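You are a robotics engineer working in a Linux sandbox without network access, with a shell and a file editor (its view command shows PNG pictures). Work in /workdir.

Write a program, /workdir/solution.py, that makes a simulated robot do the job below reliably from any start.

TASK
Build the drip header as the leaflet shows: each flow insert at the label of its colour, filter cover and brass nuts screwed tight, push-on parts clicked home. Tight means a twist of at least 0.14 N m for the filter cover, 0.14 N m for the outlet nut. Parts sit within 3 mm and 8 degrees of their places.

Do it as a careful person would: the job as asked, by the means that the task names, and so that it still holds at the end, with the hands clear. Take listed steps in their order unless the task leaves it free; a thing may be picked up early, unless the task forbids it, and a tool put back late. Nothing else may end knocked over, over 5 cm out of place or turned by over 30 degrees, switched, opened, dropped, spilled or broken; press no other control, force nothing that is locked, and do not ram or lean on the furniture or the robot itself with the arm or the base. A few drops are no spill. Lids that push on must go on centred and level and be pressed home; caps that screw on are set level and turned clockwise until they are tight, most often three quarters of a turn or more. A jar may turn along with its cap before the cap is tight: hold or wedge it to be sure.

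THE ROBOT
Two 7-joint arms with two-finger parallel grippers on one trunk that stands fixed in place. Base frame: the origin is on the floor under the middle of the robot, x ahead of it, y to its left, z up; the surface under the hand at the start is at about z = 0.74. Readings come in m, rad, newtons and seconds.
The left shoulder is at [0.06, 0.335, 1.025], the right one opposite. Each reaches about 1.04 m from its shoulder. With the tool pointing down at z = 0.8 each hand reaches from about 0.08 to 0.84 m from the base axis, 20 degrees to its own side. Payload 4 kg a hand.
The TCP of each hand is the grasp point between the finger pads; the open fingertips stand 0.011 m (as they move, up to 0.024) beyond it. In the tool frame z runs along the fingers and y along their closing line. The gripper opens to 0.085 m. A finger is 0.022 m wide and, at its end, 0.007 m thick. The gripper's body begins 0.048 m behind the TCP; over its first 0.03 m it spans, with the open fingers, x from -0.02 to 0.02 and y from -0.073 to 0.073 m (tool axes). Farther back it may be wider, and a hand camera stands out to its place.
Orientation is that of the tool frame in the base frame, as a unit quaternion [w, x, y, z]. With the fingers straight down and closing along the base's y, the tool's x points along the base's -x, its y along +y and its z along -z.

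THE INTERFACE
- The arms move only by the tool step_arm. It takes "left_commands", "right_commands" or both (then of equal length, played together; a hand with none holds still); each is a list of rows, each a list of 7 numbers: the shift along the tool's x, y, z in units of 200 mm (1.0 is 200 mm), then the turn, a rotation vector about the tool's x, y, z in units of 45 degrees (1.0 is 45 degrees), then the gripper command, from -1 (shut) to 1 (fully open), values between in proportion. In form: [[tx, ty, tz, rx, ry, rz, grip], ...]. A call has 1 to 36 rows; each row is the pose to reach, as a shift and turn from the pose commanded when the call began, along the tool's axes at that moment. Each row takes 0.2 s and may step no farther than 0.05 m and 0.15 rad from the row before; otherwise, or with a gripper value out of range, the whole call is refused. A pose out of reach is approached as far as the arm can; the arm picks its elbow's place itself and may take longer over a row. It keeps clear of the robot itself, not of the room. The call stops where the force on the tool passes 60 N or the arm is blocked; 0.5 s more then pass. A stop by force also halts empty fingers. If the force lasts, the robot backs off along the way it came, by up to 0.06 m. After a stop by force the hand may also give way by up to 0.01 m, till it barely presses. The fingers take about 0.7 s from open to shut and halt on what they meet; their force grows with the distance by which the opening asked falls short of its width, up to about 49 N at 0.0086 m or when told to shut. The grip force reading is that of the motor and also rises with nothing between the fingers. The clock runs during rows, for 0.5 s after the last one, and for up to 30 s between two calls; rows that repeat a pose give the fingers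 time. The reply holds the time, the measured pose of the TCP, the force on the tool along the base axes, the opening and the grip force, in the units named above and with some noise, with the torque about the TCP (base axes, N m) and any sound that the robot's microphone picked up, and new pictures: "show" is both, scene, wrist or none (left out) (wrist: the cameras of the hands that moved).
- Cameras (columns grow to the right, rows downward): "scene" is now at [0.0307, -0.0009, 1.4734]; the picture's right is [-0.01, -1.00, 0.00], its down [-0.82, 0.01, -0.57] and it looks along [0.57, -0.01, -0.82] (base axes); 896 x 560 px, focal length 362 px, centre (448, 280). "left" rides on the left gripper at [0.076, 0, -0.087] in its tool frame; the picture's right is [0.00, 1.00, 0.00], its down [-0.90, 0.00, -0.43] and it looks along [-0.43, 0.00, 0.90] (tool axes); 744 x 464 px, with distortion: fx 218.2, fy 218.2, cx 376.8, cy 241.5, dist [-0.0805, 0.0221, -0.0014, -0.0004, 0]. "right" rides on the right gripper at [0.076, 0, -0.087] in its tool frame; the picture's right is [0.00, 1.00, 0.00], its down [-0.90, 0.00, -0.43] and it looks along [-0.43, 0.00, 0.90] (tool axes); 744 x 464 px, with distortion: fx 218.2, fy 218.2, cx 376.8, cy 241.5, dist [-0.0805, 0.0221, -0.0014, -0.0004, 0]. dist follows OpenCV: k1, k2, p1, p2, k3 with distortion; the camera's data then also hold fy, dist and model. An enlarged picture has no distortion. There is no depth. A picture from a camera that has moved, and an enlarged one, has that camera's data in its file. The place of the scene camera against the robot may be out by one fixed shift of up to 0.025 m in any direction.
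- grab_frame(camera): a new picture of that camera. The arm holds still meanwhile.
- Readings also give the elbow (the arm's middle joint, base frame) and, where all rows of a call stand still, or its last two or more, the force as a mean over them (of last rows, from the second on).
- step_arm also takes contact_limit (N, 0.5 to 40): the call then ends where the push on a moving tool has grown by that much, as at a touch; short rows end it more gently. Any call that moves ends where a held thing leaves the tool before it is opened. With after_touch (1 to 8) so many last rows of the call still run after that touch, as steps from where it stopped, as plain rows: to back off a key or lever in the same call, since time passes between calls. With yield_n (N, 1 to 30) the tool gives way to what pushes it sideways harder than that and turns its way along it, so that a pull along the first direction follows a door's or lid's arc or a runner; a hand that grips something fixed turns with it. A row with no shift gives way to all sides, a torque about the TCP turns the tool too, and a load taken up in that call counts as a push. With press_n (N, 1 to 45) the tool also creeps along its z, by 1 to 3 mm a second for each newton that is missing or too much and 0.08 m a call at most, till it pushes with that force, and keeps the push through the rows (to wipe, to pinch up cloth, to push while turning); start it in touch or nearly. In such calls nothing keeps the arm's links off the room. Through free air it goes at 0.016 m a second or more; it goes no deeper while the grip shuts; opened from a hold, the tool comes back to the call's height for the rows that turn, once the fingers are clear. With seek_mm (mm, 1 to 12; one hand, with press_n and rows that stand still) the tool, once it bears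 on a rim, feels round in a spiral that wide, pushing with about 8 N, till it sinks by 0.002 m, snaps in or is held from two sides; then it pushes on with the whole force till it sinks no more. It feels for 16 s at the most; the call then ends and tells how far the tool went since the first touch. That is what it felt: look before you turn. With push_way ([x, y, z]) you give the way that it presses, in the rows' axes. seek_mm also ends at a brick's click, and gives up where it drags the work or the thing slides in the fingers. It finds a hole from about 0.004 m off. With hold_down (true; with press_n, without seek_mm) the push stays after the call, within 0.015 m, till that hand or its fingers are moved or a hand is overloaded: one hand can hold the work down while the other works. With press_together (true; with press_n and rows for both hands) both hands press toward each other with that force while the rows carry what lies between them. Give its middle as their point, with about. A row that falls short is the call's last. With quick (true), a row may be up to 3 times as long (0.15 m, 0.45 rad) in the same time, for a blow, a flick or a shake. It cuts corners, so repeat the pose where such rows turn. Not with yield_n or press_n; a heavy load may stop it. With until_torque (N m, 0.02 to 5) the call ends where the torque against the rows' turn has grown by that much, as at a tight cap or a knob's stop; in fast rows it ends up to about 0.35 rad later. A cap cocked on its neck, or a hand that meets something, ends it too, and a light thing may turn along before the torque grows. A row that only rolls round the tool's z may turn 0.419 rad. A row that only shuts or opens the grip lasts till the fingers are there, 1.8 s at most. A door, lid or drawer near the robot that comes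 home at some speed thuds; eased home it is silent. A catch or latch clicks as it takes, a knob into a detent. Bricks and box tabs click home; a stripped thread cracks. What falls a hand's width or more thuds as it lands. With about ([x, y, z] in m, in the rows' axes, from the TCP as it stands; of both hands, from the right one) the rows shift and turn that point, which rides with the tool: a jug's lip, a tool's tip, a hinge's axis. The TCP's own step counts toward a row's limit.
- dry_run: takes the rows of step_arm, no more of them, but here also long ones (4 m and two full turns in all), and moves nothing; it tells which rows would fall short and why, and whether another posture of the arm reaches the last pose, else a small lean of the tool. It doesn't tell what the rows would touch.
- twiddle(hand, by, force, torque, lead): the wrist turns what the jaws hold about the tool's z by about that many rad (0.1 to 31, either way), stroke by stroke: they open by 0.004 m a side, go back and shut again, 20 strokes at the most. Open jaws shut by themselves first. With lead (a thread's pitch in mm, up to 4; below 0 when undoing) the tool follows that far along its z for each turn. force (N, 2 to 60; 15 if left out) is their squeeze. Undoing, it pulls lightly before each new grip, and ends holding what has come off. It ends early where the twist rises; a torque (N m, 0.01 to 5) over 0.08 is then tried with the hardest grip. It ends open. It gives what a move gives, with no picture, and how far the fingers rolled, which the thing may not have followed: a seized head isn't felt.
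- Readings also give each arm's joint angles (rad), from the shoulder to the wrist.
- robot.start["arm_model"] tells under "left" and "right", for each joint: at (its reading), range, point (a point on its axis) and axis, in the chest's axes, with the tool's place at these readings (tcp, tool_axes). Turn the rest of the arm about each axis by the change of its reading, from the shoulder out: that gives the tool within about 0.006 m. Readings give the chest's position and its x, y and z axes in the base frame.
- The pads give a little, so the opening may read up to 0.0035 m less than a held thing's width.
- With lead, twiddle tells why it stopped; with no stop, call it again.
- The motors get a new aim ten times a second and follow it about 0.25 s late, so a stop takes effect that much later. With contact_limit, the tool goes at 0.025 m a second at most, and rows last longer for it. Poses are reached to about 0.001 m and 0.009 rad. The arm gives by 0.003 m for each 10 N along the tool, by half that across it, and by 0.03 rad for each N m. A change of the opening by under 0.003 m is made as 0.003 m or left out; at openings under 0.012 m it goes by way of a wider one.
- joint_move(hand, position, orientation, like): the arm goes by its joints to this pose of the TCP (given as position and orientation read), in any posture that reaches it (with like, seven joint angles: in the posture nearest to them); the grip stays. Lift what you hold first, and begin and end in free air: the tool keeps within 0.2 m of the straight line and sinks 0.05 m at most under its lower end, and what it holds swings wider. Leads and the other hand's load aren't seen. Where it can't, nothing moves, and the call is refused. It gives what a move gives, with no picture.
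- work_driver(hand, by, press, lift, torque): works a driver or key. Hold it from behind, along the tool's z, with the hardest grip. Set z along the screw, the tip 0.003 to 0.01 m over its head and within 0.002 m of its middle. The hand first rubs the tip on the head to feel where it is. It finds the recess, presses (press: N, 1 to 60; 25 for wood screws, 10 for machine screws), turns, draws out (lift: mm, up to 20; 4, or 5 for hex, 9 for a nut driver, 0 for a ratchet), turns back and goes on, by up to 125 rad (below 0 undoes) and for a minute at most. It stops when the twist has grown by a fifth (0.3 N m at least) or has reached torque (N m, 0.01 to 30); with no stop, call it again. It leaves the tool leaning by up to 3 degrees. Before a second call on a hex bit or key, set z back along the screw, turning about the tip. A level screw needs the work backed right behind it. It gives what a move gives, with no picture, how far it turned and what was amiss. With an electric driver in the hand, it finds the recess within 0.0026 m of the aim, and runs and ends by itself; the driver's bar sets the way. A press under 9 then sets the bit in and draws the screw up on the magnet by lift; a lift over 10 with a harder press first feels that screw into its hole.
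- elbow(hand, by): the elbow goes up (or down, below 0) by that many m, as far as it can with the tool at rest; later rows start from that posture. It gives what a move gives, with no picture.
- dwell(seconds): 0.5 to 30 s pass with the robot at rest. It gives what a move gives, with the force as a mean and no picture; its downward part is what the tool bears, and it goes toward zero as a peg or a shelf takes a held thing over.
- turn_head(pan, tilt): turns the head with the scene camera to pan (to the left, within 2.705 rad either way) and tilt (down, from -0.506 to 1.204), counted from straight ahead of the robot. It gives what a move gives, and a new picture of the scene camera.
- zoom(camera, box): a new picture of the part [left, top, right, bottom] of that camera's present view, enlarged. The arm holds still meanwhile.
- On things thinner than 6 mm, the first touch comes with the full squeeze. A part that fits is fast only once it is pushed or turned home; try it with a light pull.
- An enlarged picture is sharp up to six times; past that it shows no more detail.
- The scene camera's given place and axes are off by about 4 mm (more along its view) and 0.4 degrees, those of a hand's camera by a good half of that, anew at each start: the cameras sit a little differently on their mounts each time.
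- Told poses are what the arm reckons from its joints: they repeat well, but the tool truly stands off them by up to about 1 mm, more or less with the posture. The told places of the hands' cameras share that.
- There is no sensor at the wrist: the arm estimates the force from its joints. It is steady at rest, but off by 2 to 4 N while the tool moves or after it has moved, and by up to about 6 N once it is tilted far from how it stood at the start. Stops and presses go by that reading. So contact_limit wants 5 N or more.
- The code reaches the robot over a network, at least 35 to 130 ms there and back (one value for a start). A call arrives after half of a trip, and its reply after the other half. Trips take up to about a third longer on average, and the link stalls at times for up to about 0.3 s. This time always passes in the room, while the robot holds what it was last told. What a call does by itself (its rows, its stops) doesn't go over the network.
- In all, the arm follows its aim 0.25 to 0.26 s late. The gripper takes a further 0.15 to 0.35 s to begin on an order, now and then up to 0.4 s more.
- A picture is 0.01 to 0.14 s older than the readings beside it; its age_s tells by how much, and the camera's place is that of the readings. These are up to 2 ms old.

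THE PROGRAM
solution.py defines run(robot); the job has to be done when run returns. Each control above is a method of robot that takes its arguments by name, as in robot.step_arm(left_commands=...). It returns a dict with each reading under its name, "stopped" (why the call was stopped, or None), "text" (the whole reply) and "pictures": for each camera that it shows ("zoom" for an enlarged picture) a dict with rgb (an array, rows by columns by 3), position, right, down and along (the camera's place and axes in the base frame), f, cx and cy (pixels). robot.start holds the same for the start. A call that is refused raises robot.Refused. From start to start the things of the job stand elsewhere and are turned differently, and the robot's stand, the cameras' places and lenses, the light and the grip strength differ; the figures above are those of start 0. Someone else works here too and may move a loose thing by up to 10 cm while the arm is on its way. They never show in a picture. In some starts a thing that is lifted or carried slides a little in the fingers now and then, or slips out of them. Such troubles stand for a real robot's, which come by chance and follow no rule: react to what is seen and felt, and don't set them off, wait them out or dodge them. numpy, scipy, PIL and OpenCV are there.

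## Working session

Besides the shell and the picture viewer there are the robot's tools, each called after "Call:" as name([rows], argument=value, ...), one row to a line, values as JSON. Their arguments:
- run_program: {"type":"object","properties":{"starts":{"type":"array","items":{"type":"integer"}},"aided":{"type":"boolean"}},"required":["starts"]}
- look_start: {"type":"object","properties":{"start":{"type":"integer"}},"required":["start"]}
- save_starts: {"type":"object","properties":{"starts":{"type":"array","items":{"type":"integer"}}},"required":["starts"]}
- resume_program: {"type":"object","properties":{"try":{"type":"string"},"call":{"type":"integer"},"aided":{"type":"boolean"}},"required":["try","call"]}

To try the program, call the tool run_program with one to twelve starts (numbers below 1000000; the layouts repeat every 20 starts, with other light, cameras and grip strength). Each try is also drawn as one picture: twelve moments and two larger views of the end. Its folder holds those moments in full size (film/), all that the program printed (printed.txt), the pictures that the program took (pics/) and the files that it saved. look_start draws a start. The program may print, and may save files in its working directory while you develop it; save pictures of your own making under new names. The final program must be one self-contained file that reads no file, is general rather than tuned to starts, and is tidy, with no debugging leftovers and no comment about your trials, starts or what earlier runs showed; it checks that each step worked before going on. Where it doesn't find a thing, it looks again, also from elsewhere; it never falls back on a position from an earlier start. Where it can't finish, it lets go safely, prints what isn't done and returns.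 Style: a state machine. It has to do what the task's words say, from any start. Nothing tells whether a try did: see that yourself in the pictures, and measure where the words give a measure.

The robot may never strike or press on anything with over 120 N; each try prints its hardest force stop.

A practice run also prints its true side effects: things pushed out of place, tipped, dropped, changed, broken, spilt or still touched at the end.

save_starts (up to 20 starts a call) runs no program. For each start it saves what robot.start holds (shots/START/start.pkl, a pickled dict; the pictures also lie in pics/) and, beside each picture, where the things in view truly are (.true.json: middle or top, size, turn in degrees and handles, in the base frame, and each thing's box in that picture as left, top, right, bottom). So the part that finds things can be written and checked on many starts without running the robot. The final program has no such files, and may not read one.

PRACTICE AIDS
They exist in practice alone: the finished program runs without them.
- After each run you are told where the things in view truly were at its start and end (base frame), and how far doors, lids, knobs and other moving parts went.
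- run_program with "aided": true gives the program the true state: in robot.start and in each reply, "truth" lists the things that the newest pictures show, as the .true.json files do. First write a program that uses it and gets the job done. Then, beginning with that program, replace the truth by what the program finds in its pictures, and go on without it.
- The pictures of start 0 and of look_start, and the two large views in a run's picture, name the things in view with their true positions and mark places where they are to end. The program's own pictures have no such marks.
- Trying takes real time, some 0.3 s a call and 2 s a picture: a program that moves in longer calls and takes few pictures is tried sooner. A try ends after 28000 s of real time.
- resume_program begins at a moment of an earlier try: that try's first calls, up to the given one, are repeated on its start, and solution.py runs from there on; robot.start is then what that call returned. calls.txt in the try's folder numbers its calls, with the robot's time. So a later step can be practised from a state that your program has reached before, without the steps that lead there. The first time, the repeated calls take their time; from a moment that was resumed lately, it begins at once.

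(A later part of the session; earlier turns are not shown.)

```bash
cd /workdir && cat src/h_plan.py; cat dev/hooks.py dev/mk.sh
```

```text
# ---------------------------------------------------------------- planning how to carry a part

SPINS = np.arange(0.0, 360.0, 15.0)
SLANTS = (0, 10, 20, 30, 35, 40, 45, 50, 55, 70, 90, 110, 130, 145, 180)
BERTHS = ((1, 12.0), (2, 6.0), (4, 2.0), (7, 0.0))      # room beside the hand in mm, and its cost
CARRY_COST = 12.0


@dataclass(frozen=True, eq=False)
class Holds:
    """The ways to hold a kind of part: its foot and axes in the tool frame, and a cost for each."""
    p: np.ndarray
    axes: np.ndarray
    cost: np.ndarray

    def __getitem__(self, k):
        return Frame(self.p[k], self.axes[k])


@lru_cache
def holds_of(kind):
    tip, stations = fingertip(kind.width), MM * np.arange(kind.hold[0] + 0.25, kind.hold[1], 0.5)
    pad = np.array([[x, 0.0, z] for x in (-PAD_HALF_WIDTH, PAD_HALF_WIDTH) for z in (tip, tip - PAD_LENGTH)])
    points = hand_points(kind.width)
    palm = points[points[:, 2] < tip - PAD_LENGTH - 6.0 * MM]
    enough, holds = min(0.016, 0.9 * np.ptp(stations)), []
    for slant in sorted({sign * slant for slant in SLANTS for sign in (1, -1)} - {-180}):
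        axes = turn([0.0, math.radians(180.0 - slant), 0.0])
        up, forward = axes[:, 2], axes[:, 0] * (1.0 if slant < 0 else -1.0)
        for bite in MM * np.array(([4.5, 11.0] if kind.width < 0.02 else [7.5, 11.0]) if slant % 180 else [11.0]):
            good = []
            for low in np.arange(stations[-1], stations[0] - PAD_LENGTH, -3.0 * MM):
                frame = Frame(forward * (np.max(pad @ forward) - bite) + up * (np.min(pad @ up) - low), axes)
                x, _, z = (frame.p + stations[:, None] * up).T
                depth = np.min([PAD_HALF_WIDTH - np.abs(x), tip - z, z - tip + PAD_LENGTH], axis=0)
                contact = 0.5 * MM * np.sum(np.clip(depth / (3.0 * MM), 0.0, 1.0))
                if contact > 0.3 * enough and clearance(palm, [Solid(kind.shape, frame)]) > 2.0 * MM:
                    good.append((frame.p, axes, 10.0 * max(1.0 - contact / enough, 0.0)
                                 + 2.0 * max(1.0 - depth.max() / 0.008, 0.0) + 0.1 * len(good)))
            holds += good[:5] + good[6::4]
    return Holds(*map(np.array, zip(*holds)))


class Stand:
    """A way for a part to stand, with the cost of each arm, hold and spin round the part's axis there."""

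    def __init__(self, kind, frame, terrain, arms, lift=0.04, slack=0.0):
        self.kind, self.frame, self.holds = kind, Frame.along(frame.p, frame.z), holds_of(kind)
        spun = self.frame.axes @ turn(np.radians(SPINS)[:, None] * UP)
        self.axes = spun[None] @ self.holds.axes.transpose(0, 2, 1)[:, None]
        self.p = frame.p - (self.axes @ self.holds.p[:, None, :, None])[..., 0]
        tilt, roll = angle(self.axes[..., 2], -UP), np.abs(angle(self.axes[..., 1], UP) - 90.0)
        strain = np.array([np.maximum(arm.strain(self.p, self.axes), arm.strain(self.p + lift * UP, self.axes))
                           for arm in arms])
        cost = np.full(tilt.shape, np.inf)
        left = np.nonzero((tilt < 58.0) & (roll < 32.0) & (strain.min(axis=0) <= 1.0))
        points = hand_points(kind.width)
        for some, berth, price in [(points[::23], 1, np.inf), *((points, *entry) for entry in BERTHS)]:
            room = terrain.headroom(self.p[left], self.axes[left], some, berth) - slack
            left = tuple(index[room > 1.7 * MM] for index in left)
            cost[left] = np.minimum(cost[left], price + np.maximum(4.0 - room[room > 1.7 * MM] / MM, 0.0))
        self.cost = np.where(strain <= 1.0, cost + tilt / 25.0 + roll / 4.0 + 12.0 * np.maximum(strain - 0.8, 0.0),
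                             np.inf)
        self.strokes = np.zeros(self.cost.shape)

    def pose(self, hold, spin):
        return Frame(self.p[hold, spin], self.axes[hold, spin])

    def leave_room_to_screw(self):
        """Prices each pose by the strokes that it takes to screw the part home from there."""
        worst, best = self.cost, np.full(self.cost.shape, np.inf)
        for count in range(1, 17):
            worst = np.maximum(worst, np.roll(self.cost, count, axis=-1))
            cost = worst + 60.0 / count if count >= 4 else np.full(worst.shape, np.inf)
            self.strokes[cost < best] = count * SPINS[1]
            best = np.minimum(best, cost)
        self.cost = best

    def costs_to(self, other):
        """For each arm and hold: the cost of a carry from here to the other stand."""
        return CARRY_COST + self.holds.cost + self.cost.min(axis=2) + other.cost.min(axis=2)


@dataclass(eq=False)
class Carry:
    """One arm takes a thing and puts it at a goal: onto its seat, or down on the mat."""
    arm: Arm
    thing: Thing
    held: Frame         # the thing in the tool frame
    take: Frame         # the tool where it takes the thing
    put: Frame          # the tool where it has put the thing
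    seat: Seat = None
    stroke: float = 0.0


class Planner:
    """Finds the first carry of the cheapest way to bring a part to its seat."""

    def __init__(self, world, arms):
        self.world, self.arms = world, arms
        self.terrain = Terrain(world.solids())

    def _source(self, thing):
        """The thing's stand; poses that are far from where the hands now are cost more."""
        stand = Stand(thing.kind, thing.frame, Terrain(self.world.solids(without=thing)), self.arms)
        for cost, arm in zip(stand.cost, self.arms):
            cost += (np.minimum(askew(stand.axes, arm.pose.axes) / 12.0, 2.5) + 1.5 * arm.parked
                     + 3.0 * np.sqrt(norm(stand.p - arm.pose.p)))
        return stand

    def _seat_stand(self, seat):
        world = self.world
        terrain = Terrain(world.fixed() + solids_of(thing for thing in world.things if not world.seated(thing, seat)))
        stand = Stand(seat.kind, world.place(seat), terrain, self.arms, world.entry(seat) + 0.025, 2.5 * MM)
        stand.cost += angle(stand.axes[..., 2], -UP) / 12.0
        if seat.kind.joint == SCREW:
            stand.leave_room_to_screw()
        return stand

    def _stops(self, kind, ways):
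        """Stands on free spots of the mat, for these (yaw, lean)."""
        wishes = [self.world.header.p * [0.0, 0.5, 0.0] + [0.45, y, 0.0] for y in (0.0, -0.2, 0.2)]
        return [Stand(kind, resting(kind, place, yaw, lean, TABLE_Z), self.terrain, self.arms)
                for place in self.terrain.free_spots(self.world.mat, wishes) for yaw, lean in ways]

    def _best(self, sources, goals):
        """The cheapest carry from a source to a goal, each goal with the cost of what is then left."""
        cost, thing, source, goal = min(
            ((source.costs_to(goal).min() + rest, thing, source, goal) for thing, source in sources
             for goal, rest in goals), key=lambda entry: entry[0], default=(np.inf, None, None, None))
        if cost == np.inf:
            return cost, None
        costs = source.costs_to(goal)
        side, hold = np.unravel_index(np.argmin(costs), costs.shape)
        first, last = np.argmin(source.cost[side, hold]), np.argmin(goal.cost[side, hold])
        return cost, Carry(self.arms[side], thing, source.holds[hold], source.pose(hold, first),
                           goal.pose(hold, last), stroke=goal.strokes[side, hold, last])

    def carry_for(self, seat, things):
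        """The next carry that brings one of the things nearer to the seat, or None."""
        kind, final = seat.kind, self._seat_stand(seat)
        sources = [(thing, self._source(thing)) for thing in things]
        cost, carry = self._best(sources, [(final, 0.0)])
        if carry:
            carry.seat = seat
        goals, least = [(final, 0.0)], CARRY_COST + np.min(final.cost.min(axis=2) + final.holds.cost)
        for ways in ([(0, 0)], [(yaw, lying_lean(kind)) for yaw in (135, 180, 225)]):
            if cost < least + CARRY_COST + 8.0:
                break
            stops = [(stop, min(stop.costs_to(goal).min() + rest for goal, rest in goals))
                     for stop in self._stops(kind, ways)]
            goals += stops
            other_cost, other = self._best(sources, stops)
            if other_cost + 3.0 < cost:
                cost, carry = other_cost, other
        return carry

    def carry_aside(self, things):
        """A carry that takes a neighbour of the things out of the way, or None."""
        def distance(other):
            return min(norm(other.middle - thing.middle) for thing in things if thing is not other)

        for other in sorted((other for other in self.world.things if other.kind.joint and [other] != things),
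                            key=distance):
            if distance(other) < 0.1:
                ways = [(0, 0)] + [(yaw, lying_lean(other.kind)) for yaw in (135, 225) if other.lean > 30.0]
                carry = self._best([(other, self._source(other))],
                                   [(stop, 0.0) for stop in self._stops(other.kind, ways)])[1]
                if carry:
                    return carry
        return None


def lying_lean(kind):
    return min(kind.leans, key=lambda lean: abs(lean - 90.0))
# dev only: logging round the real program
import pickle,time,io,traceback,sys,os,json
np.set_printoptions(precision=2,suppress=True,linewidth=200)
KINDS={k.name:k for k in [SCREEN,CARTRIDGE,CAP,COVER,VENT,GAUGE,WHEEL,NUT,*INSERTS.values(),*RACKS]}
class Pk(pickle.Pickler):
    def persistent_id(s,o):
        if isinstance(o,Kind): return ('kind',o.name)
        if isinstance(o,Link): return ('link',)
        if isinstance(o,np.ndarray) and o.ndim==3 and o.shape[2]==3 and o.shape[0]>100 and o.dtype!=np.float64:
            return ('img',cv2.imencode('.png',np.clip(o*0.8+.5,0,255).astype(np.uint8))[1].tobytes())
        if type(o).__name__ in CLASSES and not isinstance(o,type): return None
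        if isinstance(o,type) and o.__name__ in CLASSES: return ('cls',o.__name__)
CLASSES=['Frame','Lathe','Block','Solid','Seat','Thing','Camera','View','World','Arm','Carry','Job','State']
class Up(pickle.Unpickler):
    link=None
    def persistent_load(s,p):
        if p[0]=='kind': return KINDS[p[1]]
        if p[0]=='link': return s.link
        if p[0]=='cls': return globals()[p[1]]
        return cv2.imdecode(np.frombuffer(p[1],np.uint8),1).astype(np.float32)/np.float32(0.8)
def dump(o,f):
    with open(f,'wb') as h: Pk(h).dump(o)
def undump(f,link=None):
    u=Up(open(f,'rb'));u.link=link;return u.load()
def light(job):
    import copy
    keep=[(t,t.seen_in) for t in job.world.things+([job.carry.thing] if job.carry else [])]
    for t,v in keep:
        if v is not job.view: t.seen_in=None
    return keep
N=[0];CALLS=[0];TRUTH=[None];JOB=[None]
def desc(a,P):
    return f"({P.p[0]:.3f},{P.p[1]:.3f},{P.p[2]:.3f}) q{np.degrees(a._polar(P)[6]):.0f} t{np.degrees(np.arctan2(P.axes[2,0],-P.axes[2,2])):.0f} r{angle(P.axes[:,1],UP)-90:.0f} s{a.most_strain([P]):.2f}"
import builtins
def say(*a):
    with open('log.txt','a') as h: builtins.print(f"[{CALLS[0]} {JOB[0].link.last['t']:.0f}s]",*a,file=h)
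def print(*a,**k):
    say('!!',*a);builtins.print(*[str(x)[:110] for x in a],flush=True)
def install(job):
    JOB[0]=job
    call=Link.call
    def logged(self,control,**k):
        CALLS[0]+=1;r=call(self,control,**k)
        if r.get('truth'): TRUTH[0]=r['truth']
        if r.get('heard'): say('  heard',r['heard'])
        if 'out of reach' in r.get('text','') : say('  REACH',r['text'][-400:])
        return r
    Link.call=logged
    def save(tag,*o):
        N[0]+=1;keep=light(job);dump((job.world,TRUTH[0],*o),f'd{N[0]:03d}_{tag}.pkl');return N[0]
    def note(self,tag,*w):
        if tag=='held':
            v,t,s,f=w;T=self.carry.arm.pose;n=save('held',v,replace(t,seen_in=None),replace(s,seen_in=None),T,self.carry.arm.width)
            say(f'  held #{n}',(s.frame.p-t.frame.p)@np.column_stack([np.cross(T.axes[:,1],t.frame.z),T.axes[:,1],t.frame.z])/MM,'%.1fdeg f%.2f w%.1f'%(np.degrees(np.cross(t.frame.z,s.frame.z)@T.axes[:,1]),f,self.carry.arm.width/MM))
        elif tag=='inspect':
            v,t,p,f=w;n=save('insp',v,replace(t,seen_in=None),p);say(f'  inspect #{n} dz %.1f f%.2f'%((t.frame.p[2]-p.p[2])/MM,f))
        else: say(' ',tag,*[round(float(x),2) if isinstance(x,(float,np.floating)) else x for x in w])
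    Job.note=note
    upd=World.update
    def update(self,view,afresh=False):
        n=save('upd',view,afresh);old=list(self.things);t0=time.time();e=upd(self,view,afresh)
        lost=[t.kind.name for t in old if all(norm(t.middle-u.middle)>.012 or u.kind is not t.kind for u in self.things)]
        new=[f'{t.kind.name}{(t.middle/MM).round()}l{t.lean:.0f}' for t in self.things if all(norm(t.middle-u.middle)>.012 or u.kind is not t.kind for u in old)]
        miss=self.wanted()-Counter(t.kind for t in self.things)
        say(f'  update #{n}',len(old),'->',len(self.things),*(['lost',lost] if lost else []),*(['new',new] if new and old else []),*(['missing',[k.name for k in miss]] if miss else []))
        return e
    World.update=update
    for st in State:
        def wrap_(name,f):
            def g(self):
                if name in('plan','grasp','insert','recover','screw','press'):
                    light(self);dump((self,name),f's{CALLS[0]:04d}_{name}.pkl')
                if name not in('plan','look','bring','release','insert','inspect','press','screw','grasp'): say(name.upper())
                if name=='grasp':
                    c=self.carry;say('GRASP',c.thing.kind.name,c.arm.name,'lean %.0f'%c.thing.lean,'' if c.thing.sure else 'UNSURE','looks',self.looks,desc(c.arm,c.take),'->',desc(c.arm,c.put),'seat' if c.seat else 'mat',c.stroke or '')
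                return f(self)
            return g
        setattr(Job,st.name.lower(),wrap_(st.name.lower(),getattr(Job,st.name.lower())))
def run(robot):
    t0=time.time()
    if OPT.get('resume'):
        link=Link(robot);link.robot=type('R',(),{'__getattr__':lambda s,k:getattr(robot,k)})()
        link.robot.start=pickle.load(open(os.path.dirname(OPT['resume'])+'/start.pkl','rb'));CALLS[0]=int(os.path.basename(OPT['resume'])[1:5])
        job,name=undump(OPT['resume'],link)
        first=getattr(State,name.upper());Job.set_up=lambda self:first
    else: job=Job(robot)
    pickle.dump(job.link.robot.start,open('start.pkl','wb'))
    if OPT.get('exp'): exec(open(OPT['exp']).read(),globals())
    install(job)
    if OPT.get('until'):
        plan=Job.plan
        Job.plan=lambda self: State.FINISH if sum(s.done for s in self.world.seats)>=OPT['until'] else plan(self)
    try: job.run()
    except Exception: say(traceback.format_exc());print('CRASH',traceback.format_exc()[-100:])
    print('END real %.0f cpu %.0f'%(time.time()-t0,time.process_time()),'troubles',sum(job.tries.values()))
#!/bin/bash
# usage: mk.sh [python dict of dev options | final]
cd /workdir
cat src/[a-z]_*.py > solution.py
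if [ "$1" != final ]; then echo "
OPT = ${1:-dict()}" >> solution.py; cat dev/hooks.py >> solution.py; fi
python3 -m pyflakes solution.py 2>/dev/null | head -20; python3 -c "import ast;ast.parse(open('/workdir/solution.py').read())"
```

```bash
cd /workdir && cat src/i_job.py
```

```text
# ---------------------------------------------------------------- the job

TRIES_PER_SEAT, STEPS_PER_SEAT = 7, 120
TIGHT_TWIST = 0.35


class State(Enum):
    SET_UP = auto()
    SURVEY = auto()
    SEARCH = auto()
    PLAN = auto()
    LOOK = auto()
    GRASP = auto()
    BRING = auto()
    SET_DOWN = auto()
    INSERT = auto()
    PRESS = auto()
    SCREW = auto()
    RELEASE = auto()
    INSPECT = auto()
    RECOVER = auto()
    REVIEW = auto()
    FINISH = auto()


class Job:
    """Builds the header. Each state is the method of its name, which gives the next state."""

    def __init__(self, robot):
        self.link = Link(robot)
        self.arms = [Arm(self.link, name) for name in HANDS]
        self.world, self.scene = World(), Camera()
        self.carry = None           # what is being done with a part
        self.holding = False
        self.view = None            # the close look that the hand has just taken
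        self.looks = 0              # close looks since the last grasp
        self.tries, self.steps = Counter(), Counter()

    def run(self):
        state = State.SET_UP
        while state:
            self.steps[self.seat] += 1
            if self.steps[self.seat] > STEPS_PER_SEAT and state is State.PLAN:
                state = State.FINISH
            try:
                state = getattr(self, state.name.lower())()
            except Trouble as trouble:
                print(f"{state.name}: {trouble}")
                self.tries[self.seat] += 1
                state = State.RECOVER

    @property
    def seat(self):
        """The seat whose turn it is."""
        return next((seat for seat in self.world.seats if not seat.done), None)

    # ------------------------------------------------------------ getting about

    def terrain(self):
        return Terrain(self.world.solids())

    def travel(self, arm, goal, tolerance=2.0 * MM):
        """Takes the hand, with what it holds, to the goal; the other one gets out of the way first."""
        for other in self.arms:
            if other is not arm:
                self.park(other)
        points = hand_points(max(arm.width, arm.grip), 0.0)
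        if self.holding:
            points = np.vstack([points, self.carry.held.to_base(self.carry.thing.kind.shape.skin)])
        arm.travel(goal, self.terrain(), points, tolerance)

    def park(self, arm):
        if not arm.parked:
            arm.travel(arm.rest_pose, self.terrain(), hand_points(arm.width), 0.02)
            arm.parked = True

    def viewpoints(self, arm, point, distance):
        """Poses that suit the arm, are clear of everything and show the point."""
        poses = [arm.viewpoint(point, distance, spin, tilt)
                 for spin in range(45, 316, 15) for tilt in range(-30, 51, 10)]
        rooms = self.terrain().room(poses, hand_points(max(arm.width, arm.grip), 0.0), 15)
        return [pose for pose, room in zip(poses, rooms) if room > 0.015 and arm.most_strain([pose]) < 0.97]

    def look_from_best(self, arms, point, distance, merit, breadth=0.2):
        """Looks at the point from the pose whose camera place has the most merit, less the way there."""
        choices = [(merit((pose @ arm.lens).p) - askew(pose.axes, arm.pose.axes) / 900.0 - 0.2 * arm.parked,
                    arm, pose) for arm in arms for pose in self.viewpoints(arm, point, distance)]
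        if not choices:
            raise Trouble("there is no place to look from")
        _, arm, pose = max(choices, key=lambda choice: choice[0])
        self.travel(arm, pose)
        return arm.look(point, breadth)

    def scene_view(self):
        """The table in four enlarged pictures of the scene camera."""
        picture = self.link.robot.start["pictures"]["scene"]
        rows, columns = picture["rgb"].shape[:2]
        width = min(8 * round(0.094 * picture["f"]), columns // 16 * 8)
        height = width * rows // columns
        return View.of(joined([self.link.zoom("scene", columns // 2 - across_by, rows // 2 - up_by, width)
                               for across_by in (width, 0) for up_by in (height, 0)]), self.scene)

    # ------------------------------------------------------------ getting to know the table

    def set_up(self):
        world = self.world
        for arm in self.arms:
            arm.unwind()
        self.link.call("turn_head", pan=0.0, tilt=1.0 + 0.06 * (self.tries[None] % 3))
        view = self.scene_view()
        seen = world.find_header(view)
        world.header = seen.raised(TABLE_Z - seen.p[2])
        self.scene.mount = self.scene.mount.shifted((world.header.p - seen.p) @ view.told.axes)
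        world.find_surroundings(view)
        for arm in self.arms:
            found = self.calibrate(arm)
            if arm is self.arms[0]:
                found_level = found.raised(TABLE_Z - found.p[2])
                self.scene.mount = self.scene.mount.shifted((found_level.p - world.header.p) @ view.told.axes)
                world.header = found_level
            arm.offset = arm.offset + found.p - world.header.p
            arm.aim = arm.pose
        fit(world.body(), world.header, freedom(), [view], span=4.0 * MM, spacing=3.0 * MM,
            mount=freedom(0.01 * np.eye(3), 0.007 * np.eye(3)))
        world.find_surroundings(view)
        world.read_labels(view)
        return State.SURVEY

    def calibrate(self, arm):
        """Finds the header and the camera's error on its mount together, from views all round."""
        views, header = [], self.world.header
        for spin, tilt in ((180, 30), (120, 10), (60, 0), (55, -25), (240, 10), (300, 0), (305, -25)):
            choices = [(point, arm.viewpoint(point, 0.2, spin, tilt + more)) for back in (0.0, 0.04, 0.08)
                       for more in (0, 10) for point in [header.to_base(np.array([-back, 0.05 * arm.side, 0.012]))]]
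            for point, pose in choices:
                if arm.most_strain([pose]) < 1.0 and pose.p[2] > TABLE_Z + 0.11:
                    self.travel(arm, pose)
                    views.append(arm.look(point, 0.38))
                    break
        if len(views) < 3:
            raise Trouble(f"the {arm.name} hand cannot get a view of the header")
        frame = self.world.find_header(views[0], header)
        frame = frame.raised(TABLE_Z - frame.p[2])
        for span in MM * np.array([8.0, 2.0]):
            frame, found = fit(self.world.body(), frame, freedom(np.diag([0.01, 0.01, 0.003]), [0.03 * UP]), views,
                               span=span, spacing=3.0 * MM, mount=freedom(0.003 * np.eye(3), 0.005 * np.eye(3)))
        if found < 0.55:
            raise Trouble(f"the {arm.name} hand's views of the header do not agree")
        return frame

    def survey(self):
        for arm in self.arms:
            self.park(arm)
        self.view = None
        self.world.update(self.scene_view(), afresh=True)
        return State.PLAN

    def search(self):
        """Looks for a missing part with the hands' cameras, on and round the header first."""
        places = [(50, 150), (50, 0), (50, -130), (170, 160), (170, -60), (0, 330), (0, -250),
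                  *((x, y) for x in (-130, -280) for y in (0, 200, -200, 400))]
        for x, y in places:
            point = (self.world.header @ spot(x, y, 20)).p
            if any(self.viewpoints(arm, point, 0.28) for arm in self.arms):
                self.world.update(self.look_from_best(self.arms, point, 0.28,
                                                      lambda eye: 3.0 * unit(eye - point)[2], 0.4))
            if self.world.loose(self.seat.kind):
                return State.PLAN
        raise Trouble(f"the {self.seat.kind.name} was not found")

    # ------------------------------------------------------------ taking a part

    def plan(self):
        seat = self.seat
        if not seat:
            return State.REVIEW
        things = self.world.loose(seat.kind)
        if not things:
            return State.SEARCH
        things = [thing for thing in things if self.world.seated(thing, seat)] or things
        planner, last = Planner(self.world, self.arms), self.carry
        self.carry = planner.carry_for(seat, things) or planner.carry_aside(things)
        if not self.carry:
            raise Trouble(f"there is no way to take the {seat.kind.name}")
        thing, arm = self.carry.thing, self.carry.arm
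        ready = (self.view and thing.seen_in is self.view and arm is last.arm
                 and (thing.sure and askew(arm.pose.axes, self.carry.take.axes) < 40.0 or self.looks > 3))
        return State.GRASP if ready else State.LOOK

    def look(self):
        """Takes a close look at the part, from where the hand is about to come down on it."""
        world, arm, thing, take = self.world, self.carry.arm, self.carry.thing, self.carry.take
        self.looks += 1
        arm.grip = min(thing.kind.width + 0.025, FULL_OPENING)
        pose = take.shifted(0.035 * (UP - take.z))
        pose = pose.raised(max(0.015 - self.terrain().room([pose], hand_points(arm.grip, 0.0), 15)[0], 0.0))
        if (thing.sure or self.looks == 1) and self.looks != 3 and arm.most_strain([pose]) < 1.1:
            self.travel(arm, pose)
            self.view = arm.look(thing.middle, 0.19)
        else:
            end = thing.frame.z * (1.0 if self.looks % 2 else -1.0)

            def merit(eye):
                toward = unit(eye - thing.middle)
                return 2.0 * min(abs(toward @ end), 0.7) + 0.3 * toward @ end + min(toward[2], 0.7)

            self.view = self.look_from_best([arm], thing.middle, 0.18, merit)
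        count = len(world.things)
        evidence = world.update(self.view)
        strange = evidence.strange(thing.middle, 0.06) > 100.0 * MM * MM and self.looks == 1
        return State.SURVEY if strange or len(world.things) < count else State.PLAN

    def grasp(self):
        carry, arm, kind = self.carry, self.carry.arm, self.carry.thing.kind
        closing = carry.take.axes[:, 1]
        back = unit(UP - closing[2] * closing)
        self.view, self.looks = None, 0
        arm.grip = kind.width + 2.0 * FINGER_GAP
        above = carry.take.shifted(0.022 * back)
        height = max(arm.pose.p[2] - above.p[2], 0.0)
        if askew(arm.pose.axes, above.axes) < 40.0 and self.terrain().room(
                between(arm.pose, above.raised(height), 0.01), hand_points(kind.width), 4).min() > 0.005:
            arm.go(above, [above.raised(height)])
        else:
            self.travel(arm, above, 0.3 * MM)
        if arm.feel(carry.take, 8.0) and norm(arm.pose.p - carry.take.p) > 1.5 * MM:
            raise Trouble(f"the fingers met something beside the {kind.name}")
        arm.go(carry.take)
        arm.set_grip(0.0)
        self.check_grip()
        self.holding = True
        self.world.things.remove(carry.thing)
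        if carry.seat and self.world.seated(carry.thing, carry.seat) and kind.joint == SCREW:
            carry.put = arm.pose.raised(self.world.place(carry.seat).p[2] - carry.thing.frame.p[2])
            return State.SCREW
        arm.follow(between(arm.aim, carry.take.shifted(0.024 * back), 0.012))
        self.check_grip()
        return State.BRING

    def check_grip(self):
        arm, kind = self.carry.arm, self.carry.thing.kind
        if abs(arm.width - kind.width) > 3.5 * MM:
            self.holding = self.holding and arm.width > 4.0 * MM
            raise Trouble(f"the {kind.name} is not in the fingers as it should be")

    def bring(self):
        carry = self.carry
        self.travel(carry.arm, carry.put.raised((self.world.entry(carry.seat) if carry.seat else 0.012) + 0.008))
        self.check_grip()
        return State.INSERT if carry.seat else State.SET_DOWN

    def look_at_held(self, point):
        """Looks at the held part and at the point under it, and notes how the part sits in the fingers."""
        carry, arm, thing = self.carry, self.carry.arm, self.carry.thing
        thing.frame = arm.pose @ carry.held
        view = arm.look((thing.middle + point) / 2.0, 0.21)
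        closing, up = arm.pose.axes[:, 1], thing.frame.z
        seen = replace(thing)
        found = trace_thing(seen, [view], self.world.solids(), 6.0 * MM,
                            freedom([4.0 * MM * up, 1.0 * MM * np.cross(closing, up), 0.5 * MM * closing],
                                    [0.04 * closing]))
        self.note('held', view, thing, seen, found)
        if found < 0.3:
            raise Trouble(f"the {thing.kind.name} has moved in the fingers")
        thing.frame, carry.held = seen.frame, arm.pose.inverse @ seen.frame
        return view

    def set_down(self):
        carry, arm, thing = self.carry, self.carry.arm, self.carry.thing
        goal = carry.put @ carry.held
        self.look_at_held(goal.to_base(thing.kind.middle))
        self.lower_and_let_go(aligned(carry.put, carry.held, goal))
        self.world.things.append(thing)
        return State.PLAN

    def lower_and_let_go(self, put):
        """Sets the held part down on the mat by feel."""
        arm, thing = self.carry.arm, self.carry.thing
        arm.go(put.raised(0.008))
        if not arm.feel(put.raised(-0.006)):
            raise Trouble(f"the {thing.kind.name} did not touch the mat")
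        frame = arm.pose @ self.carry.held
        self.note('down', (underside(thing.kind, frame) - TABLE_Z) / MM)
        thing.frame = resting(thing.kind, frame.to_base(thing.kind.middle), bearing(frame.z),
                              min(thing.kind.leans, key=lambda lean: abs(lean - angle(frame.z, UP))), TABLE_Z)
        self.let_go()

    def let_go(self):
        arm, kind = self.carry.arm, self.carry.thing.kind
        arm.set_grip(kind.width + 2.0 * FINGER_GAP)
        self.holding = False
        arm.follow([*between(arm.aim, arm.aim.raised(0.02), 0.012), *[arm.aim.raised(0.04)] * 2])
        self.note('letgo', (arm.pose.p - arm.aim.p) / MM)
        arm.aim = arm.pose

    # ------------------------------------------------------------ fitting a part

    def find_seat(self, view, others):
        """The seat's place as this view shows the header round it."""
        world = self.world
        header, found = fit(world.body(), world.header, freedom(MM * np.diag([2.0, 2.0, 0.3])), [view],
                            [*others, *solids_of(world.things)], near=(world.place(self.seat).p, 0.07))
        self.note('seat', (header.p - world.header.p) / MM, found)
        if found < 0.35:
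            raise Trouble("the header is not where it was")
        return header @ self.seat.foot

    def height_over_seat(self):
        return self.carry.arm.pose.p[2] - self.carry.put.p[2]

    def insert(self):
        carry, arm, kind = self.carry, self.carry.arm, self.seat.kind
        for entry in sorted({self.world.entry(self.seat), SOCKET_DEPTH}, reverse=True):
            arm.go(carry.put.raised(entry + 0.008))
            view = self.look_at_held(self.world.place(self.seat).p)
            carry.put = aligned(carry.put, carry.held, self.find_seat(view, carry.thing.solids))
        arm.go(carry.put.raised(SOCKET_DEPTH + 0.004), tolerance=0.15 * MM)
        touched = arm.feel(carry.put.raised(-0.007), 7.0)
        self.note('touch', touched, self.height_over_seat() / MM)
        if touched and self.height_over_seat() > (3.0 if kind.joint == DROP else 9.0) * MM:
            arm.press_down(10.0, seek_mm=4)
            self.note('seek', self.height_over_seat() / MM, self.link.last['text'].split('first touch:')[-1][:28])
        self.check_grip()
        if not touched or self.height_over_seat() > (3.0 if kind.joint == DROP else 9.0) * MM:
            raise Trouble(f"the {kind.name} did not go into its socket")
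        return {DROP: State.RELEASE, CLICK: State.PRESS, SCREW: State.SCREW}[kind.joint]

    def press(self):
        self.link.sounds = ""
        for force in (25.0, 36.0, 45.0):
            self.carry.arm.press_down(force)
            self.note('press', force, self.height_over_seat() / MM, self.link.sounds)
            if self.link.sounds:
                break
        self.carry.arm.ease_off()
        self.note('eased', self.carry.arm.reading('force'), self.height_over_seat() / MM)
        if "snap" not in self.link.sounds and "click" not in self.link.sounds:
            raise Trouble(f"the {self.seat.kind.name} did not click")
        return State.RELEASE

    def screw(self):
        """Turns the part about its own axis, stroke by stroke, until two strokes running end by twist."""
        carry, arm = self.carry, self.carry.arm
        start, height, stops = arm.pose, self.height_over_seat(), 0
        centre = (start @ carry.held).p

        def poses(first, last, lowered):
            count = int(abs(last - first) / ROW_TURN) + 1
            return [start.turned(-math.radians(a) * UP, centre).raised(-lowered(a))
                    for a in np.linspace(first, last, count + 1)[1:]]

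        total, sunk = 0.0, 0.0
        while total < 6.0 * 360.0:
            done, stopped = 0.0, None
            while not stopped and done < carry.stroke - 5.0:
                last = min(done + 150.0, carry.stroke)
                stopped = arm.send(poses(done, last, lambda a: sunk + MM + THREAD_PITCH * a / 360.0),
                                   until_torque=TIGHT_TWIST)["stopped"]
                done = done + wrap(bearing(start.axes[:, 1]) - bearing(arm.pose.axes[:, 1]) - done)
                self.note('stroke', total, done, stopped, arm.reading('torque'), arm.reading('force'), self.height_over_seat() / MM, self.link.sounds)
            total += done
            stops = stops + 1 if stopped and (done < 30.0 or not stops) else int(bool(stopped))
            if stops == 2:
                return State.RELEASE
            sunk = min(THREAD_PITCH * total / 360.0, height)
            arm.set_grip(carry.thing.kind.width + 2.0 * FINGER_GAP)
            back = poses(done, 0.0, lambda a: sunk)
            arm.go(back[-1], back[:-1], 1.3 * MM)
            arm.set_grip(0.0)
            self.check_grip()
        raise Trouble(f"the {self.seat.kind.name} did not get tight")

    def release(self):
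        self.carry.thing.frame = self.world.place(self.seat)
        self.let_go()
        self.world.things.append(self.carry.thing)
        return State.INSPECT

    def inspect(self):
        """Checks in a picture that the part stands at its place."""
        seat, thing = self.seat, self.carry.thing
        view = self.look_from_best([self.carry.arm], thing.middle, 0.17,
                                   lambda eye: min(angle(unit(eye - thing.middle), UP), 28.0) / 30.0)
        self.world.things.remove(thing)
        place = thing.frame = self.find_seat(view, thing.solids)
        found = trace_thing(thing, [view], self.world.solids(), 7.0 * MM, freedom([5.0 * MM * UP]))
        self.note('inspect', view, thing, place, found)
        if found < 0.3 or abs(thing.frame.p[2] - place.p[2]) > 2.6 * MM:
            self.world.things.append(thing)
            raise Trouble(f"the {seat.kind.name} is not at its place")
        seat.done = True
        return State.PLAN

    # ------------------------------------------------------------ troubles and the end

    def recover(self):
        """Gets the hands empty and clear."""
        self.view, self.looks = None, 0
        try:
            self.empty_hand()
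            for arm in self.arms:
                self.park(arm)
        except Trouble as trouble:
            print(f"RECOVER: {trouble}")
            self.holding = False
            for arm in self.arms:
                self.back_out(arm)
        if self.tries[self.seat] >= TRIES_PER_SEAT:
            return State.FINISH
        return State.SURVEY if self.world.seats else State.SET_UP

    def empty_hand(self):
        if not self.carry or self.carry.arm.parked:
            return
        carry, arm, thing = self.carry, self.carry.arm, self.carry.thing
        arm.aim = arm.pose
        thing.frame = arm.pose @ carry.held
        if not self.holding:
            self.let_go()
        elif carry.seat and self.world.seated(thing, carry.seat):
            self.let_go()
            self.world.things.append(thing)
        else:
            self.travel(arm, carry.take.raised(0.03))
            self.lower_and_let_go(carry.take)
            self.world.things.append(thing)

    def back_out(self, arm):
        """Opens the hand, lifts it as far as it goes and takes it to rest by the joints."""
        for step in (lambda: arm.set_grip(min(arm.width + 0.01, FULL_OPENING)),
                     lambda: arm.follow([arm.pose.raised(0.05)]),
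                     lambda: arm.follow([arm.pose.shifted(np.array([-0.05, 0.0, 0.08]))]), arm.unwind):
            try:
                arm.aim = arm.pose
                step()
            except Trouble as trouble:
                print(f"RECOVER: {trouble}")

    def review(self):
        return State.FINISH

    def finish(self):
        try:
            for arm in self.arms:
                self.park(arm)
        except Trouble as trouble:
            print(f"FINISH: {trouble}")
        left = [f"{seat.kind.name} ({seat.kind.joint})" for seat in self.world.seats if not seat.done]
        print("The drip header is built." if self.world.seats and not left
              else f"Not done: {', '.join(left) or 'the header was not found'}.")

    def note(self, *what):
        pass


def aligned(tool, held, goal):
    """The tool pose nearest to this one that puts the held part at the goal."""
    part = tool @ held
    return tool.turned(np.cross(part.z, goal.z), part.p).shifted(goal.p - part.p)


def run(robot):
    Job(robot).run()
```

```bash
cd /workdir && ls runs | tail -20; ls runs/015* | head -30; grep -c . runs/015*/log.txt
```

```text
010_start16
010_start17
010_start18
010_start19
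010_start2
010_start4
010_start5
010_start7
010_start8
010_start9
011_start0
012_start0
013_start0
014_start0
015_start0
015_start1
015_start2
015_start3
015_start4
015_start5
runs/015_start0:
calls.txt
d001_upd.pkl
d002_upd.pkl
d003_held.pkl
d004_insp.pkl
d005_upd.pkl
d006_held.pkl
d007_insp.pkl
d008_upd.pkl
d009_held.pkl
d010_upd.pkl
d011_held.pkl
d012_held.pkl
d013_insp.pkl
d014_upd.pkl
d015_held.pkl
d016_upd.pkl
d017_held.pkl
d018_held.pkl
d019_insp.pkl
d020_upd.pkl
d021_upd.pkl
d022_upd.pkl
d023_upd.pkl
d024_upd.pkl
d025_held.pkl
d026_insp.pkl
d027_upd.pkl
d028_held.pkl
runs/015_start0/log.txt:265
runs/015_start1/log.txt:305
runs/015_start2/log.txt:303
runs/015_start3/log.txt:287
runs/015_start4/log.txt:148
runs/015_start5/log.txt:174
```

```bash
cd /workdir && cut -c1-210 runs/015_start1/log.txt | grep -v "stroke\|letgo\|eased"
```

```text
[0 0s] SET_UP
[37 82s] SURVEY
[42 89s]   update #1 0 -> 20
[44 107s]   update #2 20 -> 20
[44 107s] GRASP filter screen left lean 0  looks 1 (0.413,-0.044,0.812) q152 t0 r0 s0.87 -> (0.722,0.170,0.864) q224 t0 r0 s0.65 seat 
[61 133s]   held #3 [ 0.03  0.   -1.77] 0.5deg f0.84 w21.1
[61 133s]   seat [0.84 0.16 0.14] 0.65
[66 140s]   touch True -1.83
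[70 147s]   seat [0.41 0.5  0.05] 0.68
[70 147s]   inspect #4 dz -0.3 f0.94
[72 153s]   update #5 19 -> 19
[72 153s] GRASP pressure cartridge left lean 0  looks 1 (0.390,0.033,0.785) q297 t0 r0 s0.88 -> (0.722,0.110,0.835) q304 t0 r0 s0.87 seat 
[89 176s]   held #6 [ 0.86  0.1  -1.28] -0.1deg f0.55 w17.8
[89 176s]   seat [ 0.31 -0.07  0.04] 0.59
[94 183s]   touch True -1.01
[98 189s]   seat [-0.05 -0.42 -0.03] 0.66
[98 189s]   inspect #7 dz -0.8 f0.82
[100 198s]   update #8 18 -> 18
[100 198s] GRASP cartridge cap left lean 91  looks 1 (0.455,0.298,0.772) q160 t-19 r0 s0.57 -> (0.454,0.194,0.772) q217 t-20 r0 s0.65 mat 
[108 215s] SET_DOWN
[109 215s]   held #9 [0.03 0.34 0.18] 0.2deg f0.53 w35.9
[114 221s]   down -0.61
[119 233s]   update #10 18 -> 18
[119 233s] GRASP cartridge cap left lean 91  looks 1 (0.445,0.184,0.771) q155 t-36 r-0 s0.87 -> (0.715,0.097,0.832) q294 t55 r0 s0.78 seat 
[137 261s]   held #11 [-0.79  0.07 -1.09] 0.5deg f0.87 w35.9
[137 261s]   seat [ 0.33 -0.03  0.09] 0.73
[142 266s]   held #12 [ 0.06  0.32 -0.27] 0.0deg f0.87 w35.9
[142 266s]   seat [ 0.37 -1.12 -0.04] 0.69
[147 273s]   touch True 0.58
[148 276s]   heard snap
[148 276s]   press 25.0 -1.22 snap
[153 284s]   seat [ 0.43 -0.03  0.01] 0.61
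[153 284s]   inspect #13 dz -0.4 f0.96
[155 292s]   update #14 17 -> 17
[155 292s] GRASP filter cover left lean 91  looks 1 (0.390,0.164,0.777) q164 t-19 r0 s0.64 -> (0.433,0.218,0.777) q214 t-20 r0 s0.68 mat 
[167 316s] SET_DOWN
[168 316s]   held #15 [0.45 0.41 0.43] -0.6deg f0.75 w48.8
[173 322s]   down 0.48
[178 336s]   update #16 17 -> 17
[178 336s] GRASP filter cover left lean 90  looks 1 (0.424,0.208,0.778) q165 t-40 r-0 s0.94 -> (0.416,-0.179,0.810) q55 t50 r0 s0.88 mat 
[191 360s] SET_DOWN
[192 360s]   held #17 [-0.93 -0.34  0.64] -1.0deg f0.77 w48.8
[195 364s]   down 4.33
[199 371s]   update #18 17 -> 17
[199 371s] GRASP filter cover left lean 0  looks 1 (0.405,-0.183,0.814) q91 t10 r0 s0.94 -> (0.720,0.167,0.866) q261 t10 r0 s0.56 seat 150.0
[218 400s]   held #19 [0.45 0.54 0.93] -0.4deg f0.69 w46.6
[218 400s]   seat [0.68 0.05 0.1 ] 0.78
[223 405s]   held #20 [-0.04 -0.23  0.56] -0.1deg f0.52 w46.6
[223 405s]   seat [ 0.11  0.44 -0.09] 0.75
[228 412s]   touch True 8.41
[266 522s]   seat [0.42 0.45 0.08] 0.5
[266 522s]   inspect #21 dz 0.9 f0.39
[269 531s]   update #22 16 -> 16
[269 531s] GRASP air vent left lean 85  looks 1 (0.366,0.242,0.770) q158 t-30 r-0 s0.80 -> (0.723,-0.117,0.838) q79 t55 r0 s0.81 seat 
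[286 556s]   held #23 [-0.28 -0.02  0.37] 0.6deg f0.84 w25.2
[286 556s]   seat [-0.75 -0.11 -0.03] 0.85
[291 564s]   touch True -0.65
[292 566s]   heard snap
[292 566s]   press 25.0 -2.25 snap
[297 574s]   seat [-0.48 -0.41  0.03] 0.87
[297 574s]   inspect #24 dz -0.3 f0.80
[300 585s]   update #25 15 -> 15
[300 585s] GRASP pressure gauge left lean 0  looks 1 (0.590,0.433,0.786) q289 t10 r0 s0.74 -> (0.719,-0.014,0.835) q178 t10 r0 s0.65 seat 
[317 611s]   held #26 [-1.43  0.12 -0.37] 1.2deg f0.57 w41.4
[317 611s]   seat [-0.43 -0.31 -0.14] 0.91
[322 618s]   touch True 1.09
[323 620s]   heard snap
[323 620s]   press 25.0 -0.31 snap
[328 630s]   seat [ 0.1  -0.06  0.11] 0.78
[328 630s]   inspect #27 dz 0.7 f0.36
[330 635s]   update #28 14 -> 14
[330 635s] GRASP handwheel left lean 0  looks 1 (0.558,0.002,0.771) q214 t0 r0 s0.65 -> (0.676,0.074,0.819) q233 t0 r0 s0.50 seat 
[345 655s]   held #29 [ 2.34  0.37 -2.43] -1.1deg f0.83 w26.3
[345 655s]   seat [ 0.22 -0.08 -0.18] 0.79
[350 662s]   touch True -0.65
[351 665s]   press 25.0 -1.05 
[352 667s]   heard snap
[352 667s]   press 36.0 -2.05 snap
[357 676s]   seat [ 0.08 -0.03 -0.04] 0.68
[357 676s]   inspect #30 dz -1.3 f0.92
[359 681s]   update #31 13 -> 13
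[359 681s] GRASP handwheel left lean 0  looks 1 (0.500,-0.136,0.771) q272 t0 r0 s0.87 -> (0.676,0.014,0.819) q147 t0 r0 s0.66 seat 
[376 706s]   held #32 [ 2.01  0.16 -2.36] -3.2deg f0.86 w26.3
[376 706s]   seat [ 0.09 -0.25  0.11] 0.75
[381 713s]   touch True -0.3
[382 715s]   press 25.0 -1.2 
[383 717s]   heard snap
[383 717s]   press 36.0 -3.5 snap
[388 727s]   seat [ 0.01 -0.42 -0.22] 0.58
[388 727s]   inspect #33 dz -1.0 f0.90
[391 740s]   update #34 12 -> 12
[391 740s] GRASP handwheel right lean 0  looks 1 (0.671,-0.323,0.771) q254 t0 r0 s0.53 -> (0.676,-0.046,0.819) q185 t0 r0 s0.55 seat 
[408 764s]   held #35 [ 2.24  0.34 -1.86] -1.7deg f0.85 w26.6
[408 764s]   seat [-0.03 -0.4  -0.13] 0.7
[413 771s]   touch True -0.73
[414 773s]   press 25.0 -1.23 
[415 775s]   press 36.0 -2.43 
[416 777s]   heard snap
[416 777s]   press 45.0 -10.43 snap
[417 780s]   heard pop
[421 788s]   seat [ 0.03 -0.09  0.03] 0.58
[421 788s]   inspect #36 dz 0.3 f0.93
[424 795s]   update #37 11 -> 11
[424 795s] GRASP handwheel right lean 0  looks 1 (0.349,-0.088,0.769) q224 t-10 r0 s0.91 -> (0.677,-0.101,0.817) q243 t-10 r0 s0.61 seat 
[441 818s]   held #38 [ 2.02  0.53 -2.81] 2.9deg f0.84 w26.3
[441 818s]   seat [-0.16 -0.26 -0.24] 0.7
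[446 824s]   touch True 8.08
[447 826s]   press 25.0 7.78 
[448 829s]   heard snap
[448 829s]   press 36.0 -9.22 snap
[453 836s]   seat [-0.29 -0.14 -0.09] 0.67
[453 836s]   inspect #39 dz -1.5 f0.93
[455 841s]   update #40 10 -> 10
[455 841s] GRASP blue flow insert right lean 0  looks 1 (0.462,0.028,0.784) q228 t0 r0 s0.78 -> (0.624,0.074,0.828) q249 t0 r0 s0.73 seat 
[472 864s]   held #41 [ 0.81  1.06 -0.15] 0.3deg f0.65 w12.9
[472 864s]   seat [ 0.63  0.04 -0.13] 0.78
[477 871s]   touch True -0.6
[481 876s]   seat [ 0.31  0.04 -0.21] 0.71
[481 876s]   inspect #42 dz -0.1 f0.97
[485 891s]   update #43 9 -> 9
[485 891s] GRASP yellow flow insert left lean 0  looks 1 (0.584,0.252,0.784) q114 t0 r0 s0.71 -> (0.624,0.014,0.828) q240 t0 r0 s0.58 seat 
[502 916s]   held #44 [ 0.64  0.44 -1.04] 0.3deg f0.92 w12.9
[502 916s]   seat [ 0.31 -0.05  0.01] 0.7
[507 922s]   touch True 10.96
[508 926s]   seek -1.54  [-0.001, -0.0004, -0.0125]

[512 932s]   seat [-0.06  0.39 -0.13] 0.67
[512 932s]   inspect #45 dz 0.1 f0.47
[514 936s]   update #46 8 -> 8
[514 936s] GRASP green flow insert left lean 0  looks 1 (0.488,-0.023,0.784) q265 t0 r0 s0.75 -> (0.624,-0.046,0.828) q244 t0 r0 s0.65 seat 
[531 958s]   held #47 [ 0.4   0.57 -1.82] 0.5deg f0.62 w12.9
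[531 958s]   seat [-0.12  0.01 -0.01] 0.66
[536 965s]   touch True -1.3
[540 971s]   seat [-0.35  0.27 -0.06] 0.66
[540 971s]   inspect #48 dz -0.9 f0.52
[542 976s]   update #49 7 -> 7
[542 976s] GRASP orange flow insert left lean 0  looks 1 (0.540,0.194,0.792) q242 t-10 r0 s0.66 -> (0.626,-0.102,0.830) q287 t-10 r0 s0.72 seat 
[557 996s]   held #50 [ 0.37  0.09 -1.48] 1.1deg f0.61 w12.9
[557 996s]   seat [-0.44  0.16 -0.04] 0.72
[562 1004s]   touch True -1.18
[566 1009s]   seat [-0.89  0.02 -0.04] 0.7
[566 1009s]   inspect #51 dz -0.5 f0.67
[569 1024s]   update #52 6 -> 6
[569 1024s] GRASP brass nut right lean 91  looks 1 (0.514,-0.222,0.769) q154 t-36 r-0 s0.64 -> (0.451,0.179,0.779) q307 t55 r0 s0.89 mat 
[582 1049s] SET_DOWN
[583 1049s]   held #53 [-0.15  0.81 -1.15] 0.6deg f0.73 w28.9
[588 1055s]   down -2.25
[594 1073s]   update #54 6 -> 6
[594 1073s] GRASP brass nut left lean 0  looks 1 (0.440,0.190,0.786) q126 t0 r0 s0.96 -> (0.624,0.074,0.830) q295 t0 r0 s0.79 seat 225.0
[611 1100s]   held #55 [ 1.19 -0.16 -1.57] 1.4deg f0.75 w28.9
[611 1100s]   seat [-0.08  0.11 -0.1 ] 0.76
[616 1105s]   held #56 [ 0.36  0.22 -0.71] 0.7deg f0.78 w28.9
[616 1105s]   seat [ 0.   -0.09 -0.08] 0.73
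[621 1112s]   touch True 4.06
[658 1212s]   seat [-0.15  0.16 -0.17] 0.68
[658 1212s]   inspect #57 dz -0.7 f0.72
[662 1227s]   update #58 5 -> 5
[662 1227s] GRASP brass nut right lean 90  looks 1 (0.481,-0.426,0.773) q171 t-20 r0 s0.57 -> (0.454,-0.214,0.773) q145 t-20 r0 s0.65 mat 
[670 1243s] SET_DOWN
[671 1243s]   held #59 [ 0.06 -0.58 -0.05] 0.4deg f0.72 w28.9
[676 1249s]   down -0.03
[681 1263s]   update #60 5 -> 5
[681 1263s] GRASP brass nut right lean 91  looks 1 (0.443,-0.201,0.768) q202 t-36 r-0 s0.91 -> (0.451,0.179,0.779) q307 t55 r0 s0.89 mat 
[693 1285s] SET_DOWN
[694 1285s]   held #61 [-0.46  0.93  0.06] 0.7deg f0.76 w28.9
[699 1291s]   down -1.98
[703 1299s]   update #62 5 -> 5
[703 1299s] GRASP brass nut right lean 0  looks 1 (0.439,0.189,0.786) q306 t0 r0 s0.98 -> (0.624,0.014,0.830) q298 t0 r0 s0.82 seat 225.0
[720 1322s]   held #63 [-0.13  0.62 -0.64] 1.7deg f0.89 w28.5
[720 1322s]   seat [ 0.26  0.08 -0.03] 0.65
[725 1327s]   held #64 [0.13 0.35 0.16] 0.2deg f0.93 w28.5
[725 1327s]   seat [0.39 0.14 0.05] 0.68
[730 1333s]   touch True 4.98
[767 1430s]   seat [ 0.27  0.02 -0.03] 0.54
[767 1430s]   inspect #65 dz -0.6 f0.86
[770 1442s]   update #66 4 -> 4
[770 1442s] GRASP brass nut right lean 91  looks 1 (0.329,-0.249,0.769) q169 t-39 r0 s0.83 -> (0.470,-0.230,0.769) q154 t-40 r0 s0.52 mat 
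[782 1461s] SET_DOWN
[783 1461s]   held #67 [ 0.41 -0.59 -0.65] -0.3deg f0.66 w28.9
[788 1467s]   down -0.17
[793 1481s]   update #68 4 -> 4
[793 1481s] GRASP brass nut right lean 91  looks 1 (0.442,-0.202,0.768) q201 t-36 r-0 s0.93 -> (0.451,0.179,0.779) q307 t55 r0 s0.89 mat 
[803 1500s] SET_DOWN
[804 1500s]   held #69 [ 0.28  0.51 -0.86] 0.0deg f0.72 w28.9
[808 1506s]   down -2.04
[812 1515s]   update #70 4 -> 4
[812 1515s] GRASP brass nut right lean 0  looks 1 (0.441,0.190,0.786) q171 t0 r0 s0.98 -> (0.624,-0.046,0.830) q288 t0 r0 s0.73 seat 225.0
[829 1540s]   held #71 [ 0.34  0.85 -1.14] 1.5deg f0.88 w27.8
[829 1540s]   seat [-0.11  0.4  -0.14] 0.58
[834 1545s]   held #72 [ 0.66 -0.06  0.09] 0.5deg f0.89 w27.8
[834 1545s]   seat [-0.08 -0.05 -0.03] 0.59
[839 1552s]   touch True 5.2
[875 1650s]   seat [ 0.01 -0.31 -0.1 ] 0.52
[875 1650s]   inspect #73 dz -0.5 f0.88
[877 1654s]   update #74 3 -> 3
[877 1654s] GRASP brass nut right lean 91  looks 1 (0.549,-0.093,0.773) q246 t-19 r0 s0.70 -> (0.467,-0.227,0.773) q145 t-20 r0 s0.62 mat 
[886 1668s] !! GRASP: the brass nut is not in the fingers as it should be
[886 1668s] RECOVER
[889 1677s] SURVEY
[893 1677s]   update #75 3 -> 3 lost ['brass nut'] new ['brass nut[510. -33. 754.]l89']
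[895 1688s]   update #76 3 -> 3
[895 1688s] GRASP brass nut right lean 90  looks 1 (0.515,-0.040,0.769) q316 t40 r0 s0.96 -> (0.422,-0.003,0.777) q149 t-50 r0 s0.77 mat 
[905 1708s] SET_DOWN
[906 1708s]   held #77 [ 0.41 -1.02  0.51] -0.3deg f0.71 w28.9
[911 1714s]   down 0.33
[916 1727s]   update #78 3 -> 3
[916 1727s] GRASP brass nut right lean 0  looks 1 (0.414,0.011,0.786) q241 t0 r0 s0.82 -> (0.625,-0.106,0.830) q293 t0 r0 s0.77 seat 225.0
[930 1746s]   held #79 [ 0.78  0.73 -1.56] 1.4deg f0.88 w28.1
[930 1746s]   seat [-0.26  0.22 -0.07] 0.58
[935 1751s]   held #80 [0.04 0.25 0.03] 0.3deg f0.91 w28.1
[935 1751s]   seat [-0.07  0.   -0.01] 0.59
[940 1758s]   touch True 4.42
[976 1856s]   seat [-0.37 -0.14 -0.07] 0.52
[976 1856s]   inspect #81 dz -0.7 f0.94
[976 1856s] REVIEW
[976 1856s] FINISH
[977 1863s] !! The drip header is built.
[977 1863s] !! END real 1526 cpu 92 troubles 1
```

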